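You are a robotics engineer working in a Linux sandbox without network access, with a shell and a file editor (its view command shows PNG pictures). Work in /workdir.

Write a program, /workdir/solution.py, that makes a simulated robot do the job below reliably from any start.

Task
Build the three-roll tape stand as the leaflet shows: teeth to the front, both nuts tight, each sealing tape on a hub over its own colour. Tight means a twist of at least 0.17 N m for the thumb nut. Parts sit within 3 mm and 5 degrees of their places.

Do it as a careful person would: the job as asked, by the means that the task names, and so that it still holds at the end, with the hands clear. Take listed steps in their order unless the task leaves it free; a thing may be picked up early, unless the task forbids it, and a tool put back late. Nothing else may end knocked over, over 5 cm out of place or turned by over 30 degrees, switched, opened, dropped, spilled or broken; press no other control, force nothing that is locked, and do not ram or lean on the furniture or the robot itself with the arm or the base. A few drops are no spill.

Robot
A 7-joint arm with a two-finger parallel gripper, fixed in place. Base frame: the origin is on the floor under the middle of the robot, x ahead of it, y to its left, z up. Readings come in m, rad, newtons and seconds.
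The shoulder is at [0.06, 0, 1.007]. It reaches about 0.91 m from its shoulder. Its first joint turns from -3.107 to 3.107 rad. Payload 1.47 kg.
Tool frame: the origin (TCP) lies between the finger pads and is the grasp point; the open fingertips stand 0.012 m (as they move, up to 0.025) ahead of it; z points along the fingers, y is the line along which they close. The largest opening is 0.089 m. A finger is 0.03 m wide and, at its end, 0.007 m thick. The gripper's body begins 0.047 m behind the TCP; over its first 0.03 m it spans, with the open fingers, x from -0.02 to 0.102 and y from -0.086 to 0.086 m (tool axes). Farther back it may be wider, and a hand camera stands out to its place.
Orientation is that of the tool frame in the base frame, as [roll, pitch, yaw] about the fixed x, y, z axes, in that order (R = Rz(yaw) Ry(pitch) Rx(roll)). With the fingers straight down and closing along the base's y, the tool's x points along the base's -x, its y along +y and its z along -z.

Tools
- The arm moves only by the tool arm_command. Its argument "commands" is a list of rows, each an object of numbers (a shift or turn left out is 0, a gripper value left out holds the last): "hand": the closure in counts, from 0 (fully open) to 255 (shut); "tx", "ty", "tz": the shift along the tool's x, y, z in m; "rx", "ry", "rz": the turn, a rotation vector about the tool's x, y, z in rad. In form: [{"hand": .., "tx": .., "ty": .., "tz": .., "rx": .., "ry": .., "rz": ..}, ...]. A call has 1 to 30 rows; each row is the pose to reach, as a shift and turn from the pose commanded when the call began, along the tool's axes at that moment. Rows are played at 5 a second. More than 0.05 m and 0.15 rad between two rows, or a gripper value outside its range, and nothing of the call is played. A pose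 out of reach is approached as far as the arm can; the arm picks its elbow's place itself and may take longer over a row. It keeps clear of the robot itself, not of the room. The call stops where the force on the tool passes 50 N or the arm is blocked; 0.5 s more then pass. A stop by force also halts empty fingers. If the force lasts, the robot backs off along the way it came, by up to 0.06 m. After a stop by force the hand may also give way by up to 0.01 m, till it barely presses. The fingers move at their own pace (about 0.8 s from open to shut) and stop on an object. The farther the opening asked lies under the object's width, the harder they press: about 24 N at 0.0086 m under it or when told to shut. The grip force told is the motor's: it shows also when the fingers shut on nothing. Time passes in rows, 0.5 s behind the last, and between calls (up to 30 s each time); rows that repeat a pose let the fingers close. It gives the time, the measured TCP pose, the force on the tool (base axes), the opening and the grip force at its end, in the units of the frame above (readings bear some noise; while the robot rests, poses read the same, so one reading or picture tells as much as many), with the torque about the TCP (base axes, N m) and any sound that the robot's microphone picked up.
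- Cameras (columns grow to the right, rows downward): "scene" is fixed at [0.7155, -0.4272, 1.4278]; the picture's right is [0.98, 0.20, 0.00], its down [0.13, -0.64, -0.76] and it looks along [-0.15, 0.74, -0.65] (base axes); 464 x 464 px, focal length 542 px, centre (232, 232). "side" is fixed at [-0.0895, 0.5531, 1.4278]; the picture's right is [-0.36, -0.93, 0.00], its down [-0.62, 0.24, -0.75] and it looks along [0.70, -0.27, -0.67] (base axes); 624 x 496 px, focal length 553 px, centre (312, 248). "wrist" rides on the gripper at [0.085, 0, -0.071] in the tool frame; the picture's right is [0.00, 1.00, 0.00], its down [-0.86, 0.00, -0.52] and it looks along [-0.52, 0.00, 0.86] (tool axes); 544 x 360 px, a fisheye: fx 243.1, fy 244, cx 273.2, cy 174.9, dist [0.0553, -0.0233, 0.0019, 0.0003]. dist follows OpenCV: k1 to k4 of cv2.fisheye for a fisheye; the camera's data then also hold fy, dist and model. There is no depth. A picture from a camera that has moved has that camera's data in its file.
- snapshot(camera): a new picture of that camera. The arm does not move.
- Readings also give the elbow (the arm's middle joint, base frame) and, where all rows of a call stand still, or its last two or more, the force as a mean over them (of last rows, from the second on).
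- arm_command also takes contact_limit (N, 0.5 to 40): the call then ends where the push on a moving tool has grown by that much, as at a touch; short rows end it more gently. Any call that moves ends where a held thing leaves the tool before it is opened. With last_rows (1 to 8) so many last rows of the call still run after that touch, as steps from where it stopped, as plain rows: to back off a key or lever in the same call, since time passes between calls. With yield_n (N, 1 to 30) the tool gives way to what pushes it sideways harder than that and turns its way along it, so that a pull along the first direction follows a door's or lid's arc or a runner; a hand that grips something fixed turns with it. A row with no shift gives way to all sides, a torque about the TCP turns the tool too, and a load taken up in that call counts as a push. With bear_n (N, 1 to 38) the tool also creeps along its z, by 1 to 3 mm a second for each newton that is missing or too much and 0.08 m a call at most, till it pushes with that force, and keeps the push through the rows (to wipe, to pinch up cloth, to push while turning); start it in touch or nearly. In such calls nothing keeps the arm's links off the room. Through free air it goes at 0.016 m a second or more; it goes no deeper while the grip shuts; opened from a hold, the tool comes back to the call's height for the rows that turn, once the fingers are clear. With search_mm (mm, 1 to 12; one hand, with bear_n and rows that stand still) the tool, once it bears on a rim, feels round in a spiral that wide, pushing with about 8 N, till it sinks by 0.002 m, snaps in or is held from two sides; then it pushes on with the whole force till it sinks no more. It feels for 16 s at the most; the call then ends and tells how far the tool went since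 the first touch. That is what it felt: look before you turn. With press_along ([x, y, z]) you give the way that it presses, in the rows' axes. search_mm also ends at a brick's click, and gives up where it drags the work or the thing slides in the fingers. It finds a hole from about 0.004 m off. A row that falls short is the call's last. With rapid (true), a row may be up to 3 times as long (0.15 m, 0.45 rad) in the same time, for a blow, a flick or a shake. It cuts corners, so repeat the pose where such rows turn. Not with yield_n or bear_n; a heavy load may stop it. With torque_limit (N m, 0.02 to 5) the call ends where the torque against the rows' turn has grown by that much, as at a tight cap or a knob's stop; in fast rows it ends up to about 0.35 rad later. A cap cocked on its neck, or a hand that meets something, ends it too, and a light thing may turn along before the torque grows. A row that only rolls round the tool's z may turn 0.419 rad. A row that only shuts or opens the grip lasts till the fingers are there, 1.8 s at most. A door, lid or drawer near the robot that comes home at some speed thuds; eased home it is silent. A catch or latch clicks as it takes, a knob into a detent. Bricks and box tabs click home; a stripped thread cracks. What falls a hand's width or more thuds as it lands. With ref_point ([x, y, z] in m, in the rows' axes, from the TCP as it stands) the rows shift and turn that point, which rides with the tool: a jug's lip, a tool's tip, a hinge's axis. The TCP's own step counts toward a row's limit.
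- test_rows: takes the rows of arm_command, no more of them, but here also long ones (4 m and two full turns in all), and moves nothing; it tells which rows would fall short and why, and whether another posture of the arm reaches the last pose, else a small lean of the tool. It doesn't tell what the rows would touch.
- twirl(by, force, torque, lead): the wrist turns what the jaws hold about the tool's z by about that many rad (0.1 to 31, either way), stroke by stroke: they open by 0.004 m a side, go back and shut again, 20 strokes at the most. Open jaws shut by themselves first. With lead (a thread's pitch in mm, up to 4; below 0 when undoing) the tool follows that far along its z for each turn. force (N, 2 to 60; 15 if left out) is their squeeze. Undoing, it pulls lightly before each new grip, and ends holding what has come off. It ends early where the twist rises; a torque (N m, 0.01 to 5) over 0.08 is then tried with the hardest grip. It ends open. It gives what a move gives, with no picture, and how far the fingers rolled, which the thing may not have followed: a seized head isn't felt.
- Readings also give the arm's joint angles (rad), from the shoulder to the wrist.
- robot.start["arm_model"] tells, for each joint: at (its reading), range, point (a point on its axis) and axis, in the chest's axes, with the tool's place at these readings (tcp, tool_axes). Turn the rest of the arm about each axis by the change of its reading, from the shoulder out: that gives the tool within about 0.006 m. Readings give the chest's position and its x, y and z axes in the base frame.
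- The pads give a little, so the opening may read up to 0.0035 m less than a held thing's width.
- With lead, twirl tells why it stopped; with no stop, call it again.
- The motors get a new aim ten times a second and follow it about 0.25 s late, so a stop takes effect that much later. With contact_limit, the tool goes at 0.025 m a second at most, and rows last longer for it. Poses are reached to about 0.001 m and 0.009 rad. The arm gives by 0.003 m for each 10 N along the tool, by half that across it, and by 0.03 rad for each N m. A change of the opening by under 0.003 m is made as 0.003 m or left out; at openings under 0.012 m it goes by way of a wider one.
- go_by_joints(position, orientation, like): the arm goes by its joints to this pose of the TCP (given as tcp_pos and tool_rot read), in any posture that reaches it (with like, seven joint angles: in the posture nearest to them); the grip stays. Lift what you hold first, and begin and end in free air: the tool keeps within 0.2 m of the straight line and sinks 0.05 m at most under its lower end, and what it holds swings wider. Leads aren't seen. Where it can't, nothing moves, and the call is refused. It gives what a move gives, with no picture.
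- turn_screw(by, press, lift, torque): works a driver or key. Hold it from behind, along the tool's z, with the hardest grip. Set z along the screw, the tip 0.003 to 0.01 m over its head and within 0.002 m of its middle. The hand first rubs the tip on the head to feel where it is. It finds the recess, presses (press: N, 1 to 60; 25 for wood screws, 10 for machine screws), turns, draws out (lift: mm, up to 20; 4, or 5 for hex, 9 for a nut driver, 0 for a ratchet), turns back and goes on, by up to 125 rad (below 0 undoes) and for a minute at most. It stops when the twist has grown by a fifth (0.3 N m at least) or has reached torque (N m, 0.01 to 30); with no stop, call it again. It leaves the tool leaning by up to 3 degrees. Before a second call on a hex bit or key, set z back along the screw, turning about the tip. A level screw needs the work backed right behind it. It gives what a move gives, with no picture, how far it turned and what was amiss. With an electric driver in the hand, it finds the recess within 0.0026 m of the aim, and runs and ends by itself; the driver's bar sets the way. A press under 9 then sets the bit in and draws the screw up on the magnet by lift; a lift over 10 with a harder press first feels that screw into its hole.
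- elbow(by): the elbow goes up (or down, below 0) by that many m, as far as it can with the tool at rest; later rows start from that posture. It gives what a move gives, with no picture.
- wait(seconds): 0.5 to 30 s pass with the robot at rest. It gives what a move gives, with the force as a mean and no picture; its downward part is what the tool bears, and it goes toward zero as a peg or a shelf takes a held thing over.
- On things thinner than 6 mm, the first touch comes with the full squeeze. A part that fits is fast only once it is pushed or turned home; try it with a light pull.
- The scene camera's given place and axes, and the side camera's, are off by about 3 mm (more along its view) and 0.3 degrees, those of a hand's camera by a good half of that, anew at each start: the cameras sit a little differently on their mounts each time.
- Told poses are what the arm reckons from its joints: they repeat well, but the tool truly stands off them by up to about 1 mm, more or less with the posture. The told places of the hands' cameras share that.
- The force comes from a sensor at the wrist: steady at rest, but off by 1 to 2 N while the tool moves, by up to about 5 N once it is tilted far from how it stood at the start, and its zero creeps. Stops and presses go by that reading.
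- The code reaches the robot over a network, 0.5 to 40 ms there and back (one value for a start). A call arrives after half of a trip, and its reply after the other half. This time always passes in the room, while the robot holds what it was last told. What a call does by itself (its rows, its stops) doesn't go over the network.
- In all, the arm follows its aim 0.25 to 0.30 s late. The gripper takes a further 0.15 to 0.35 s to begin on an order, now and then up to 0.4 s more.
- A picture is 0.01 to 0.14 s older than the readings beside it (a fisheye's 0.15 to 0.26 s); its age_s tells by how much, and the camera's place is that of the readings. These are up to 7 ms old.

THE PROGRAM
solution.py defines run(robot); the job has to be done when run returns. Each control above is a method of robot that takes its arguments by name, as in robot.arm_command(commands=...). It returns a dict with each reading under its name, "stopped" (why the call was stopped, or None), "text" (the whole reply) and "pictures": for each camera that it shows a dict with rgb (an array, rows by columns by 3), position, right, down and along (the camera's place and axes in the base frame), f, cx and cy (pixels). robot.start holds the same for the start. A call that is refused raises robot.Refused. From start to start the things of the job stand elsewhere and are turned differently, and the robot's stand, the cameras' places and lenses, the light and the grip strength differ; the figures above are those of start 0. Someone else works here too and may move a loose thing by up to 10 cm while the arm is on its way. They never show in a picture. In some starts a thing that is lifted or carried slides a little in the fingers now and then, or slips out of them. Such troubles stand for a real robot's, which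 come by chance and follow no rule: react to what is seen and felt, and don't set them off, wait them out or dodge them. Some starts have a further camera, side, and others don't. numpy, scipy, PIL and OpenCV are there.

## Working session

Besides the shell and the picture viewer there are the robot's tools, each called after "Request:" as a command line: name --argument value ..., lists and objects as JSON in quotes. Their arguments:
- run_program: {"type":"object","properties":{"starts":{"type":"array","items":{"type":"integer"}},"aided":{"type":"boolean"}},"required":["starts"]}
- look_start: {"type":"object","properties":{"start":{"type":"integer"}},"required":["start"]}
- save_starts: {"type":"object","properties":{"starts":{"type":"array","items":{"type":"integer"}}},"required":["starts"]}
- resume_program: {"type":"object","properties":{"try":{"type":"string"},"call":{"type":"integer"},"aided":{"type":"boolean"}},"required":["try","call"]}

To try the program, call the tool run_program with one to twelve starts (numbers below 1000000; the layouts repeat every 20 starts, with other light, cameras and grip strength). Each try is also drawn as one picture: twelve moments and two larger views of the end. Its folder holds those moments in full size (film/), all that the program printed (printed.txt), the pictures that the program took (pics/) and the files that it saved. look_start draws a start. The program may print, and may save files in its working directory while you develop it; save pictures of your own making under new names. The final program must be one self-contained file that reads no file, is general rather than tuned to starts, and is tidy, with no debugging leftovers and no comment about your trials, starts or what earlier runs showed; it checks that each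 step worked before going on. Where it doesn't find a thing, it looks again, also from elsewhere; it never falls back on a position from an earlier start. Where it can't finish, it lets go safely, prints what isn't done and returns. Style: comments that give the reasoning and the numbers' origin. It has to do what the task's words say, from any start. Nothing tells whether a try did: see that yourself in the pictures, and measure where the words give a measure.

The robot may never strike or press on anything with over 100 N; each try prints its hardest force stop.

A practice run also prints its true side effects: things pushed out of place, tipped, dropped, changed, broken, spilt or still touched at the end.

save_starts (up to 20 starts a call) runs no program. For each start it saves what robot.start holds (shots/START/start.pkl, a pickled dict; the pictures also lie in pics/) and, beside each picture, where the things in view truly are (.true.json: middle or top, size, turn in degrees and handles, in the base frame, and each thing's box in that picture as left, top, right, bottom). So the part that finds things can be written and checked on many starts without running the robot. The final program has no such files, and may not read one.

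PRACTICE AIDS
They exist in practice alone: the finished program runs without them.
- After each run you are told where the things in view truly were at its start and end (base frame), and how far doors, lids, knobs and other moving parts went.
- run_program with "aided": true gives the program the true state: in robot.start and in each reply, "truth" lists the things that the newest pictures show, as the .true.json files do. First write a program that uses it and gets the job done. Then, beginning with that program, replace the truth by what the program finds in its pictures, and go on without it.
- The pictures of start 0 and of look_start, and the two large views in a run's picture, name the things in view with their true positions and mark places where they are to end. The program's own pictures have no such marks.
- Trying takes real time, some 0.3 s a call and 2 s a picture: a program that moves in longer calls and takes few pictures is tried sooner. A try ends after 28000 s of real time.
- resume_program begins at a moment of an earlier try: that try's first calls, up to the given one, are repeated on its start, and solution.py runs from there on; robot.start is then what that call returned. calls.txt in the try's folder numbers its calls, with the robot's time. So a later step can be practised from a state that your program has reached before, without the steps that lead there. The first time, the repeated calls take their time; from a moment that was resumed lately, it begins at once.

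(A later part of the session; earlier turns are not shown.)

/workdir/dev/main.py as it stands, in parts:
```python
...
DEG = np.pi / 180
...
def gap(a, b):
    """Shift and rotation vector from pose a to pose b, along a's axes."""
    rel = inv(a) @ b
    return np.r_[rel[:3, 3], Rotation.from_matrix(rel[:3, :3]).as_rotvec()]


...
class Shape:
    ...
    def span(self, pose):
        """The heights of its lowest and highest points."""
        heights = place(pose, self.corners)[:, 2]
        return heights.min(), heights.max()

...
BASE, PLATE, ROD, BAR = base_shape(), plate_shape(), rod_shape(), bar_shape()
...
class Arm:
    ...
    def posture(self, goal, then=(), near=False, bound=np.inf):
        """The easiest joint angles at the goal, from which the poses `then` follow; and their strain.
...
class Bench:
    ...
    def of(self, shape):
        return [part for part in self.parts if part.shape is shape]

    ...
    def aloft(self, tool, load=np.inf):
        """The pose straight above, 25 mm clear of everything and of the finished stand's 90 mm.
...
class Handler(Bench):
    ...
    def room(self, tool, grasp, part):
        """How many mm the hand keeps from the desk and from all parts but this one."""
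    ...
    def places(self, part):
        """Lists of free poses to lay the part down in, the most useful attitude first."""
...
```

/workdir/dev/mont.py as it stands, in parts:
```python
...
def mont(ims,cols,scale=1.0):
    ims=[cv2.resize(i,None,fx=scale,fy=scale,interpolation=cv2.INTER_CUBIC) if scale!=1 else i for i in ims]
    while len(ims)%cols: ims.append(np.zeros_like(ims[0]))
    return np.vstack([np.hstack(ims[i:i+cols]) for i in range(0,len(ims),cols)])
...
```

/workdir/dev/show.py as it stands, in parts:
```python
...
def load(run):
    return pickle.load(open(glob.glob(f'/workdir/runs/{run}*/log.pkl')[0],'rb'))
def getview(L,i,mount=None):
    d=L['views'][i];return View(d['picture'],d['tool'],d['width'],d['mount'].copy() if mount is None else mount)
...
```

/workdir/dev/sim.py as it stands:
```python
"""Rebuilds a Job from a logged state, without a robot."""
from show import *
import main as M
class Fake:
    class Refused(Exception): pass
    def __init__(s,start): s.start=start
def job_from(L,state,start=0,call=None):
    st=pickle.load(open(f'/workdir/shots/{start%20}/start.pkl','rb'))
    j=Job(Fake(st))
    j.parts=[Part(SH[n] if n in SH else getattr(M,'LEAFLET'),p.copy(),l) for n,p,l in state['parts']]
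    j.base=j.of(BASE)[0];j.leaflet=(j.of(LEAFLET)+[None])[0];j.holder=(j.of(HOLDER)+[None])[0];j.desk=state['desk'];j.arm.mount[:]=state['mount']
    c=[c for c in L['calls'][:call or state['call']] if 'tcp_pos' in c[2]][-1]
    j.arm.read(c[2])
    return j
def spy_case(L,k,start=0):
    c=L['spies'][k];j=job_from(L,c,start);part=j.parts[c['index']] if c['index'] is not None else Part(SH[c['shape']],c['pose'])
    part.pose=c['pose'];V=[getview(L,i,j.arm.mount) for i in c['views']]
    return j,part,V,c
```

View /workdir/v/a.png

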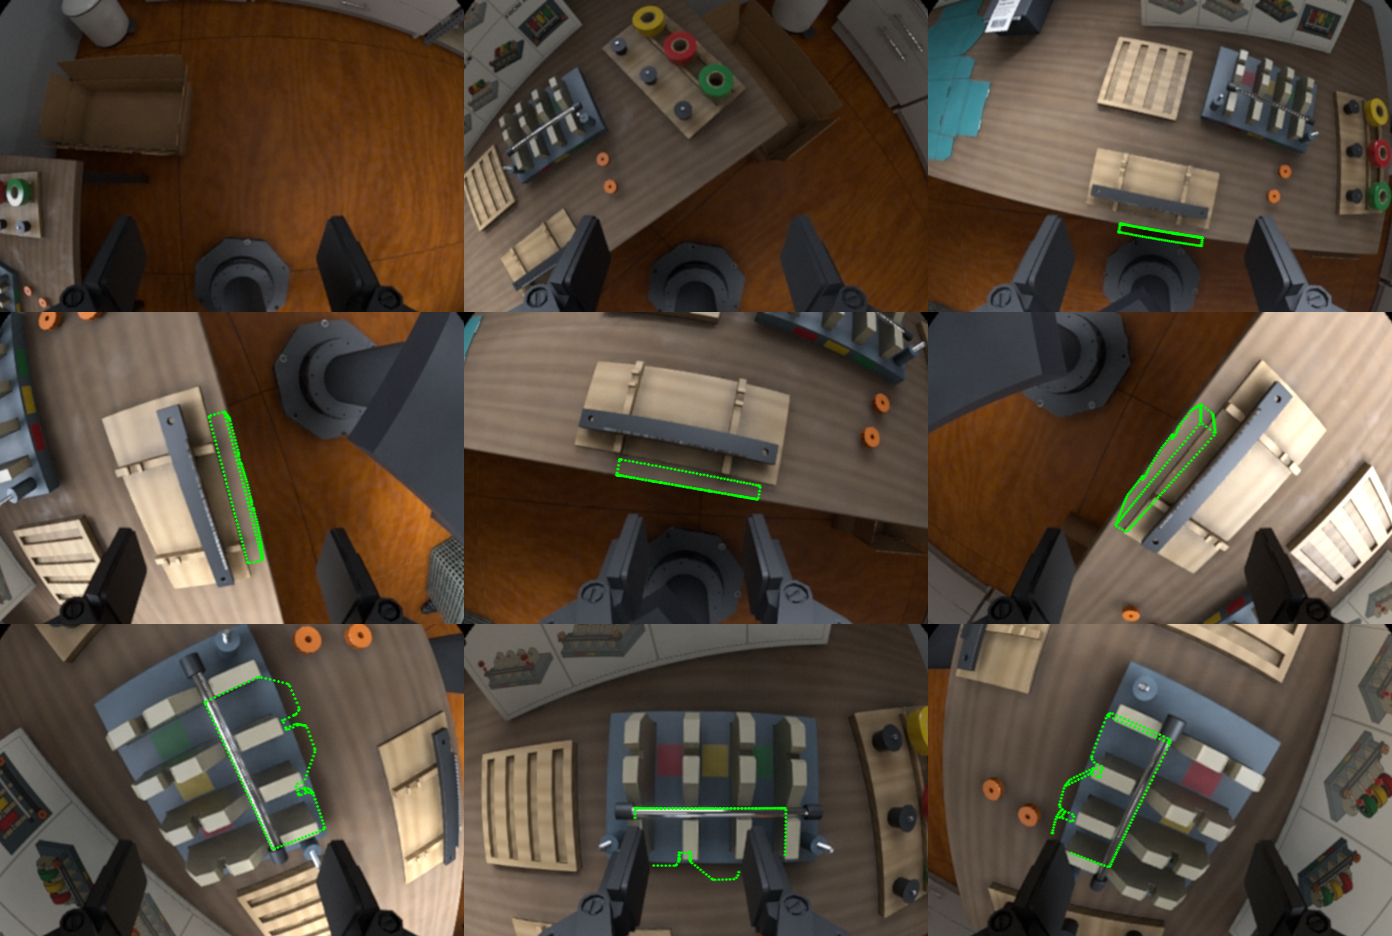

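```bash
cd /workdir/dev && python3 - <<'E'
from sim import *
L=load('022_start28');j=job_from(L,L['states'][-1],28)
for p in j.parts: print(p.shape.name,p.pose[:3,3].round(),p.pose[2,:3].round(2),p.lost)
part=[p for p in j.of(PLATE) if abs(p.pose[2,2])<.5][0];h=j.handling[PLATE]
print('span',PLATE.span(part.pose),j.desk)
R=[]
for g in h.turning:
    tool=part.pose@g.pose
    if tool[2,2]<-np.cos(68*DEG) and abs(tool[2,1])<.72: R.append((round(j.room(tool,g,part),1),round(g.cost,2),g.width,round(np.degrees(np.arcsin(tool[2,0]))),round(j.arm.posture(j.aloft(tool),[tool])[1],1)))
print(sorted(R)[::-1][:20])
print([(len(e),sorted({tuple(p[:2,3].round(-1)) for p in e})[:3]) for e in j.places(part)])
E
```

```text
base [635. 235. 730.] [ 0.   -0.01  1.  ] False
plate rack [476. 464. 730.] [0. 0. 1.] False
cheek plate [664. 179. 744.] [ 0.   -0.01  1.  ] False
cheek plate [644. 216. 744.] [ 0.   -0.01  1.  ] False
cheek plate [624. 253. 744.] [ 0.03 -0.02  1.  ] False
cheek plate [596. 134. 738.] [-1.   -0.   -0.06] False
rest of rod and bar [374. 336. 732.] [0. 0. 1.] False
guide rod [395. 354. 750.] [-1.  0.  0.] False
tear bar [357. 322. 746.] [0. 0. 1.] False
roll holder [813.  53. 730.] [0. 0. 1.] False
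sealing tape [759. -24. 766.] [0. 0. 1.] False
sealing tape [831.  30. 767.] [0. 0. 1.] False
sealing tape [902.  85. 767.] [0. 0. 1.] False
roll hub [714.  34. 756.] [0. 0. 1.] False
roll hub [785.  89. 757.] [0. 0. 1.] False
roll hub [857. 144. 757.] [0. 0. 1.] False
leaflet [802. 376. 731.] [0. 0. 1.] False
thumb nut [501. 219. 737.] [0. 0. 1.] False
thumb nut [534. 180. 737.] [0. 0. 1.] False
span (np.float64(728.6431541825604), np.float64(744.1514375141575)) 729.6908450897446
[(np.float64(-0.0), 0.71, 56, 15, np.float64(0.0)), (np.float64(-0.0), 0.71, 56, 15, np.float64(0.0)), (np.float64(-0.0), 0.71, 56, -15, np.float64(0.0)), (np.float64(-0.0), 0.71, 56, -15, np.float64(0.0)), (np.float64(-0.5), 0.71, 56, 60, np.float64(1.1)), (np.float64(-0.5), 0.71, 56, 60, np.float64(0.3)), (np.float64(-0.5), 0.71, 56, 30, np.float64(0.3)), (np.float64(-0.5), 0.71, 56, 30, np.float64(0.1)), (np.float64(-0.5), 0.71, 56, -30, np.float64(0.1)), (np.float64(-0.5), 0.71, 56, -30, np.float64(0.0)), (np.float64(-0.7), 0.71, 56, 45, np.float64(0.4)), (np.float64(-0.7), 0.71, 56, 45, np.float64(0.3)), (np.float64(-0.8), 0.58, 56, 0, np.float64(0.0)), (np.float64(-0.8), 0.58, 56, 0, np.float64(0.0)), (np.float64(-3.8), 0.33, 56, 0, np.float64(0.0)), (np.float64(-3.8), 0.33, 56, 0, np.float64(0.0)), (np.float64(-3.8), 0.33, 56, 0, np.float64(0.0)), (np.float64(-3.8), 0.33, 56, 0, np.float64(0.0)), (np.float64(-4.4), 0.58, 56, 15, np.float64(0.0)), (np.float64(-4.4), 0.58, 56, -15, np.float64(0.0))]
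[(8, [(np.float64(550.0), np.float64(360.0)), (np.float64(670.0), np.float64(80.0))]), (17, [(np.float64(550.0), np.float64(360.0)), (np.float64(570.0), np.float64(140.0)), (np.float64(670.0), np.float64(80.0))]), (16, [(np.float64(550.0), np.float64(360.0)), (np.float64(570.0), np.float64(140.0)), (np.float64(670.0), np.float64(80.0))]), (0, []), (0, [])]
```

```bash
cd /workdir/dev && python3 - <<'E'
from sim import *
ims=[]
for run,pairs in (('022_start28',((1,63),(2,64))),('022_start22',((1,73),(2,74)))):
  L=load(run)
  for a,b in pairs:
    A,B=getview(L,a),getview(L,b);print(gap(A.tool,B.tool))
    now,then=(np.log(v.smooth+15) for v in (B,A))
    then=then+np.median(now-then,(0,1))
    k=np.ones((5,5))
    d=np.maximum(now-cv2.dilate(then,k),cv2.erode(then,k)-now).max(2)
    m=cv2.dilate(cv2.morphologyEx((d>.12).astype(np.uint8),cv2.MORPH_OPEN,np.ones((2,2))),np.ones((9,9)))
    ims.append((B.rgb[:,:,::-1]*(0.25+.75*m[...,None])*1.3).clip(0,255).astype(np.uint8))
cv2.imwrite('/workdir/v/a.png',mont(ims,2))
E
```

```text
[ -69.83 -152.57  -45.02    0.24   -0.     -0.37]
[-52.41 -93.9  -34.79   0.15   0.    -0.22]
[-0.64 -0.52  0.78 -0.   -0.    0.  ]
[ 0.58  0.88  0.02  0.01  0.   -0.  ]
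```

View /workdir/v/a.png

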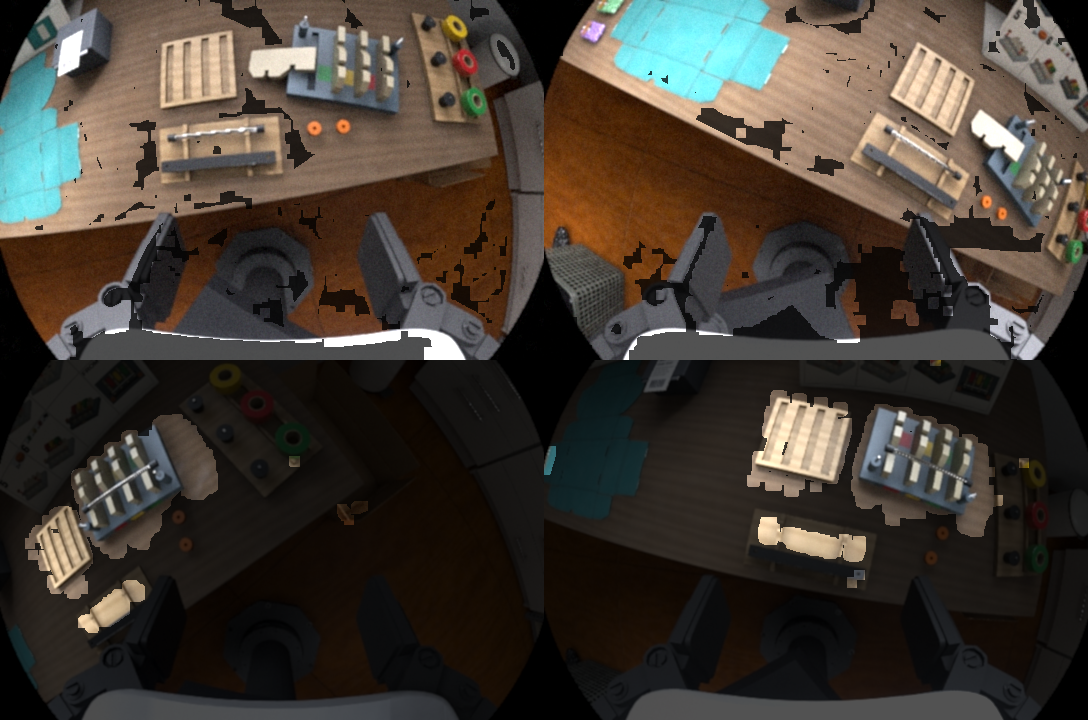

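```bash
cd /workdir && ls && ls src dev && wc -l src/*.py && cat src/a_head.py src/b_shapes.py
```

```text
dev
old
pics
runs
shots
solution.py
src
start0
v
dev:
__pycache__
build.sh
calls.py
cam.py
crop.py
ed.py
lay.py
lg.sh
m1.py
m2.py
m3.py
main.py
meas.py
mont.py
mv.py
ortho.py
rec.py
rf.py
show.py
sim.py
t1.py
t2.py
t3.py
t4.py
t5.py
t6.py
t7.py
t8.py
t9.py
tw.py
wrap.py

src:
a_head.py
b_shapes.py
c_vision.py
d_arm.py
e_job.py
f_grasps.py
g_job.py
   93 src/a_head.py
  333 src/b_shapes.py
  277 src/c_vision.py
  174 src/d_arm.py
  289 src/e_job.py
   65 src/f_grasps.py
  458 src/g_job.py
 1689 total
"""Builds the three-roll tape stand: plates, guide rod, tear bar, nuts, rolls on hubs.

The program keeps a model of where every part is and always does the leaflet's first missing
step. A part that was moved, slipped or did not go home is searched for and taken up again
from wherever it lies. Parts are found with the wrist camera by matching edge models, since
sunlight can bleach their colours.

Lengths are in mm throughout; only class Arm speaks metres. A pose is a 4 x 4 matrix, in the
robot's base frame unless it is said to be in a part's.
"""
import copy
import functools
import itertools
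from collections import namedtuple

import cv2
import numpy as np
from scipy.spatial import ConvexHull
from scipy.spatial.transform import Rotation

X, Y, Z = np.eye(3)
DEG = np.pi / 180
SAME = np.eye(4)


class Trouble(Exception):
    """A step did not work out."""


# ---------------------------------------------------------------- poses

def shift(x=0.0, y=0.0, z=0.0):
    pose = np.eye(4)
    pose[:3, 3] = x, y, z
    return pose


def turn(axis, angle):
    pose = np.eye(4)
    pose[:3, :3] = cv2.Rodrigues(np.asarray(axis, float) * angle)[0]
    return pose


def yaws(step, span=360):
    return [turn(Z, angle * DEG) for angle in np.arange(0, span, step)]


def frame(origin, axes):
    pose = shift(*origin)
    pose[:3, :3] = Rotation.from_matrix(np.transpose(axes)).as_matrix()
    return pose


def nudge(step):
    """The pose for a shift and a rotation vector, six numbers in all."""
    return shift(*step[:3]) @ turn(step[3:], 1.0)


def gap(a, b):
    """Shift and rotation vector from pose a to pose b, along a's axes."""
    rel = inv(a) @ b
    return np.r_[rel[:3, 3], Rotation.from_matrix(rel[:3, :3]).as_rotvec()]


def inv(pose):
    return np.linalg.inv(pose)


def place(pose, points):
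    return np.asarray(points, float) @ pose[:3, :3].T + pose[:3, 3]


def spot(pose):
    """The pose's place, with the base frame's axes."""
    return shift(*pose[:3, 3])


def heading(pose):
    return np.arctan2(pose[1, 0], pose[0, 0])


def apart(a, b):
    """Level distance between two poses."""
    return np.linalg.norm(a[:2, 3] - b[:2, 3])


def unit(v):
    return v / (np.linalg.norm(v, axis=-1, keepdims=True) + 1e-12)


DOWN = turn(X, np.pi)  # fingers straight down, the camera's side toward +x
ABOUT = turn(Z, np.pi)
TIPPED, ROLLED = turn(Y, np.pi / 2), turn(X, np.pi / 2)


# ---------------------------------------------------------------- models of the parts

class Shape:
    """A part as sampled edges, to match in pictures, and convex solids, which hide and collide."""

    def __init__(self, name, step=4.0, round_=False, flips=(), lookalikes=(), lies=(SAME,)):
        self.name, self.step = name, step
        self.round = round_            # alike all round its z axis
        self.flips = [SAME, *flips]    # further turns that leave it as it is
        self.lookalikes = [SAME, *lookalikes]  # turns that change only its details
        self.lies = lies               # the ways it can lie on a level top, the usual one first
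        self.points, self.tangents, self.corners = np.zeros((3, 0, 3))
        self.barrels, self.solids = [], []

    def line(self, a, b):
        a, b = np.array(a, float), np.array(b, float)
        n = max(1, round(np.linalg.norm(b - a) / self.step))
        self.points = np.vstack([self.points, a + np.outer((np.arange(n) + 0.5) / n, b - a)])
        self.tangents = np.vstack([self.tangents, np.tile(unit(b - a), (n, 1))])

    def path(self, corners):
        for a, b in zip(corners, corners[1:]):
            self.line(a, b)

    def rectangle(self, x, y, z, wide, deep):
        self.path([(x + i * wide / 2, y + j * deep / 2, z)
                   for i, j in ((1, 1), (1, -1), (-1, -1), (-1, 1), (1, 1))])

    @staticmethod
    def spokes(axis, n):
        u = unit(np.cross(axis, np.eye(3)[abs(axis).argmin()]))
        angles = np.arange(n) * 2 * np.pi / n
        return np.outer(np.cos(angles), u) + np.outer(np.sin(angles), np.cross(axis, u))

    def ring(self, centre, radius):
        spokes = self.spokes(Z, max(10, round(2 * np.pi * radius / self.step)))
        self.points = np.vstack([self.points, centre + radius * spokes])
        self.tangents = np.vstack([self.tangents, np.cross(Z, spokes)])

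    def solid(self, corners):
        self.corners = np.vstack([self.corners, corners])
        self.solids.append(np.unique(ConvexHull(corners).equations.round(6), axis=0))

    def block(self, xs, ys, zs):
        self.solid(list(itertools.product(xs, ys, zs)))

    def board(self, x, y, top, wide, deep):
        """A block that stands on the desk, with its upper edges."""
        self.rectangle(x, y, top, wide, deep)
        self.block((x - wide / 2, x + wide / 2), (y - deep / 2, y + deep / 2), (0, top))

    def barrel(self, a, b, radius, outlined=True):
        a, b = np.array(a, float), np.array(b, float)
        rim = radius * self.spokes(unit(b - a), 16)
        self.solid(np.vstack([a + rim, b + rim]))
        if outlined:
            self.barrels.append((a, b, radius, max(1, round(np.linalg.norm(b - a) / self.step))))

    def add(self, other, pose=SAME):
        self.points = np.vstack([self.points, place(pose, other.points)])
        self.tangents = np.vstack([self.tangents, other.tangents @ pose[:3, :3].T])
        self.corners = np.vstack([self.corners, place(pose, other.corners)])
        self.solids += [planes @ inv(pose) for planes in other.solids]
        self.barrels += [(place(pose, a), place(pose, b), *rest) for a, b, *rest in other.barrels]
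        return self

    def radius(self):
        return np.linalg.norm(self.corners, axis=1).max()

    def symmetries(self):
        return [spin @ flip for flip in self.flips for spin in (yaws(15) if self.round else [SAME])]

    def span(self, pose):
        """The heights of its lowest and highest points."""
        heights = place(pose, self.corners)[:, 2]
        return heights.min(), heights.max()

    def offset(self, a, b):
        """The shift from pose a to pose b, and the angle between them as far as it makes a difference."""
        turns = [(inv(a) @ b @ flip)[:3, :3] for flip in self.flips]
        cosine = max(turned[2, 2] if self.round else (turned.trace() - 1) / 2 for turned in turns)
        return b[:3, 3] - a[:3, 3], np.arccos(np.clip(cosine, -1, 1))

    def hides(self, eye, points):
        """Which points a solid hides from the eye. Solids shrink by 0.3 mm to spare their own edges."""
        hidden = np.zeros(len(points), bool)
        for planes in self.solids:
            room = -(planes[:, :3] @ eye + planes[:, 3] + 0.3)
            rate = (points - eye) @ planes[:, :3].T
            cross = room / np.where(rate == 0, 1e-9, rate)
            enter = np.where(rate < 0, cross, 0).max(1).clip(0)
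            hidden |= enter < np.where(rate >= 0, cross, 1).min(1).clip(max=1)
        return hidden

    def clearance(self, points):
        """About how far the nearest of the points stays outside the solids."""
        return min((points @ planes[:, :3].T + planes[:, 3]).max(1).min() for planes in self.solids)

    def outline(self, eye):
        """Points and tangents of the edges and barrel contours that the eye sees."""
        points, tangents = [self.points], [self.tangents]
        for a, b, radius, n in self.barrels:
            along = unit(b - a)
            out = eye - a - along * ((eye - a) @ along)
            lean = radius / max(np.linalg.norm(out), radius)
            for side in (-1, 1) if lean < 1 else ():
                rim = lean * unit(out) + side * np.sqrt(1 - lean ** 2) * np.cross(along, unit(out))
                points.append(a + radius * rim + np.outer((np.arange(n) + 0.5) / n, b - a))
                tangents.append(np.tile(along, (n, 1)))
        points, tangents = np.vstack(points), np.vstack(tangents)
        seen = ~self.hides(eye, points)
        return points[seen], tangents[seen]


def separation(shape, pose, other, other_pose):
    """About how far two things are apart; below zero where they overlap."""
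    rel = inv(pose) @ other_pose
    coarse = np.linalg.norm(rel[:3, 3]) - shape.radius - other.radius
    if coarse > 40:
        return coarse
    return min(shape.clearance(place(rel, np.vstack([other.points, other.corners]))),
               other.clearance(place(inv(rel), np.vstack([shape.points, shape.corners]))))


# Sizes were measured on the kit. The base's axes: x to the right, y to the back, z up from the desk.
DESK = 730.0  # a first guess for the search; the look at the base measures it
BASE_TOP, SLOT_FLOOR, POST_TOP, STUD_TOP = 24.0, 14.0, 58.0, 79.0
SLOTS = (-63.0, -21.0, 21.0, 63.0)
BAYS = (-42.0, 0.0, 42.0)
STUD_X, STUD_Y = 88.0, -50.0
ROD_Y, ROD_Z = -22.0, SLOT_FLOOR + 38.0      # the rod's axis in the plates' front notches
AXLE_Y, AXLE_Z = 24.0, SLOT_FLOOR + 45.5     # a hub's axis in their rear notches


def base_shape():
    s = Shape("base", 5.0, lookalikes=[ABOUT])
    s.board(0, 0, BASE_TOP, 208, 144)
    for x in SLOTS:
        s.rectangle(x, 0, BASE_TOP, 13, 121.3)
    s.step = 3.0
    for x in BAYS:
        s.rectangle(x, AXLE_Y, BASE_TOP, 24, 30)  # the colour patches
    for x in (-STUD_X, STUD_X):
        s.barrel((x, STUD_Y, BASE_TOP), (x, STUD_Y, POST_TOP), 8)
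        s.ring((x, STUD_Y, POST_TOP), 8)
        s.barrel((x, STUD_Y, POST_TOP), (x, STUD_Y, STUD_TOP), 3, outlined=False)
    return s


def plate_shape():
    """Origin in the middle of the lower edge, axes as the base's once the plate stands in it."""
    s = Shape("cheek plate", 3.0, lookalikes=[ABOUT], lies=[SAME, TIPPED, inv(TIPPED), ROLLED, inv(ROLLED), DOWN])
    front = [(-60, 44), (-29, 44), (-26.4, 40), (-26.4, 34)]
    middle = [(-17.6, 34), (-17.6, 41), (0, 56), (18, 56), (20.5, 52), (20.5, 42.5)]
    rear = [(27.5, 42.5), (27.5, 52), (30, 56), (48, 56), (60, 40)]
    profile = [(-60, 0)] + front + middle + rear + [(60, 0)]
    for x in (-6, 6):
        s.path([(x, y, z) for y, z in profile + profile[:1]])
    for y, z in profile:
        s.line((-6, y, z), (6, y, z))
    for piece in (front, middle, rear, [(-60, 34), (60, 34)], [(20, 42.5), (28, 42.5)]):
        s.solid([(x, y, h) for x in (-6, 6) for y, z in piece for h in (0, z)])
    return s


def rod_shape():
    """Origin in the middle, z along it. The 8 mm shaft mirrors the room and looks a little thinner."""
    s = Shape("guide rod", 2.0, round_=True, flips=[DOWN], lies=[TIPPED])
    for side in (-1, 1):
        s.barrel(side * 71 * Z, side * 85 * Z, 7)
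        s.ring(side * 71 * Z, 7)
        s.ring(side * 85 * Z, 7)
    s.step = 6.0
    for z in range(-71, 70, 24):  # in pieces, so that collision tests meet corners all along it
        s.barrel(z * Z, min(z + 24, 71) * Z, 3.8)
    return s


def bar_shape():
    """Origin in the middle of the underside, x along it, the toothed blade along the -y edge."""
    s = Shape("tear bar", 4.0, lookalikes=[ABOUT],
              lies=[SAME, ROLLED, inv(ROLLED), turn(X, -163 * DEG), TIPPED, inv(TIPPED)])
    s.line((-100, 10, 8), (100, 10, 8))
    s.barrel((-72, -9.1, 14.3), (72, -9.1, 14.3), 1.2)  # the teeth shine as a ridge
    s.rectangle(0, 0, 0, 200, 20)
    s.step = 2.0
    for side in (-1, 1):
        s.path([(side * 73, -10, 8), (side * 100, -10, 8), (side * 100, 10, 8)])
        for z in (0.4, 7.9):
            s.ring((side * STUD_X, 0, z), 3.2)
    s.block((-100, 100), (-10, 10), (0.2, 8))
    s.block((-72, 72), (-10, -8.5), (0.2, 13.5))
    return s


def nut_shape():
    """Origin in the middle. The knurled wheel stands on a narrow boss."""
    s = Shape("thumb nut", 2.0, round_=True, lookalikes=[shift(z=4) @ DOWN], lies=[SAME, TIPPED, DOWN])
    s.barrel(-3 * Z, 7 * Z, 11.5)
    s.barrel(-7 * Z, -3 * Z, 6, outlined=False)
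    for z, radius in ((7, 11.5), (7, 3), (-3, 11.5), (-7, 3)):
        s.ring(z * Z, radius)
    return s


def hub_shape():
    """Origin in the middle of the barrel, z toward the flange. Loose, it lies on two of its rims."""
    s = Shape("roll hub", 2.0, round_=True, lies=[turn(Y, tilt * DEG) for tilt in (0, 82, 42, 153, 180)])
    s.ring(13.5 * Z, 15.5)
    s.barrel(12 * Z, 13.5 * Z, 15.5, outlined=False)
    s.barrel(-12 * Z, 12 * Z, 12)
    s.ring(-12 * Z, 12)
    s.barrel(-20 * Z, 20 * Z, 3, outlined=False)
    return s


def tape_shape(name="sealing tape", cored=True):
    """Origin in the middle."""
    s = Shape(name, 3.0, round_=True, flips=cored * [DOWN], lies=[SAME, TIPPED])
    s.barrel(-12 * Z, 12 * Z, 29)
    for side in (-1, 1):
        s.ring(side * 12 * Z, 29)
        if cored or side < 0:
            s.ring(side * 12 * Z, 12.8)
    return s


def rack_shape():
    s = Shape("plate rack")
    s.board(0, 0, 14, 144, 140)
    for x in (-54, -18, 18, 54):
        s.rectangle(x, 0, 14, 14, 122)
    return s


def cradle_shape():
    s = Shape("rest of rod and bar")
    s.board(0, 0, 4, 220, 100)
    for x in (-54, 54):
        s.board(x, 0, 16, 7, 100)
        s.block((x - 3.5, x + 3.5), (18, 38), (16, 21))
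    return s


def holder_shape():
    s = Shape("roll holder")
    s.board(0, 0, 14, 140, 256)
    for x in (8.5, 48.5):
        s.board(x, 0, 25, 6, 246)
    for y in (-90, 0, 90):
        s.ring((-46, y, 14), 3.7)
    return s


def leaflet_shape():
    """An A3 board that leans back; origin under the middle of its lower edge, y to the back."""
    s = Shape("leaflet", 8.0)
    face = Shape("face", 8.0)
    face.rectangle(0, 148.5, 0, 420, 297)
    face.rectangle(152, 62, 0, 92, 61)  # the dark picture "from above"
    for a, b in (((-200, 137), (200, 137)), *(((x, 8), (x, 265)) for x in (-100, 0, 100))):
        face.line((*a, 0), (*b, 0))
    s.add(face, shift(z=5.5) @ turn(X, 60 * DEG))
    s.solid([(x, y, z) for x in (-210, 210) for y, z in ((0, 0), (0, 5.5), (148.5, 262.5), (160, 0))])
    return s


BASE, PLATE, ROD, BAR = base_shape(), plate_shape(), rod_shape(), bar_shape()
NUT, HUB, TAPE = nut_shape(), hub_shape(), tape_shape()
ROLL = tape_shape("tape on its hub", cored=False).add(HUB)
RACK, CRADLE, HOLDER, LEAFLET = rack_shape(), cradle_shape(), holder_shape(), leaflet_shape()
STANDING = (BASE, RACK, CRADLE, HOLDER, LEAFLET)  # these are never tipped over
RAIL_PLACES = [shift(28.5, y, 37) for y in (-90, 0, 90)]

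# The kit's holders, and where each has room for which part.
STATIONS = (
    (RACK, [(PLATE, shift(x, 0, 6)) for x in (-54, -18, 18, 54)]),
    (CRADLE, [(ROD, shift(0, 28, 20) @ TIPPED), (BAR, shift(0, -22, 16))]),
    (HOLDER, [(TAPE, pose) for pose in RAIL_PLACES] + [(HUB, shift(-46, y, 26)) for y in (-90, 0, 90)]),
)


# ---------------------------------------------------------------- models of the hand

def tip_reach(width):
    """How far the fingertips stand ahead of the TCP: they swing on links 55 mm long (12 to 25 mm)."""
    return np.sqrt(55 ** 2 - (width / 2 - 9) ** 2) - 29.4


def pads_shape(width):
    """The edges of the two finger pads that face the wrist camera, in the tool frame."""
    s = Shape("pads", 1.5)
    tip, half = tip_reach(width) - 2.2, 14.6
    for side in (-1, 1):
        inner = side * (width / 2 + 0.1)
        s.line((-half, inner, tip - 32), (-half, inner, tip - 3))
        s.line((-half + 3, inner, tip), (half - 3, inner, tip))
    return s


@functools.lru_cache(maxsize=None)
def fingers_shape(width, opening, margin=0.0):
    """What pads, brackets and links sweep between two openings, and a margin round the pads."""
    s = Shape("fingers")
    tip, inner, outer = tip_reach(width), width / 2, opening / 2
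    for side in (-1, 1):
        s.block((-15 - margin, 15 + margin), (side * (inner - margin / 2), side * (outer + 7 + margin)),
                (tip - 42, tip + margin / 3))
        s.block((-12, 12), (side * inner, side * (outer + 15)), (tip - 50, tip - 13))
        links = ((inner, tip - 38), (outer + 19, tip - 38), (outer + 45, tip - 62), (0, -70), (70, -70))
        s.solid([(x, side * y, z) for x in (-18, 18) for y, z in links])
    return s


def body_shape():
    """The gripper's body with its camera, and the wrist behind them."""
    s = Shape("body", 6.0)
    s.block((-20, 102), (-45, 45), (-77, -47))
    s.rectangle(41, 0, -47, 122, 90)
    s.barrel(-77 * Z, -250 * Z, 42, outlined=False)
    return s


BODY = body_shape()


@functools.lru_cache(maxsize=None)
def hand_shape(width, opening):
    return Shape("hand").add(fingers_shape(width, opening)).add(BODY)
```

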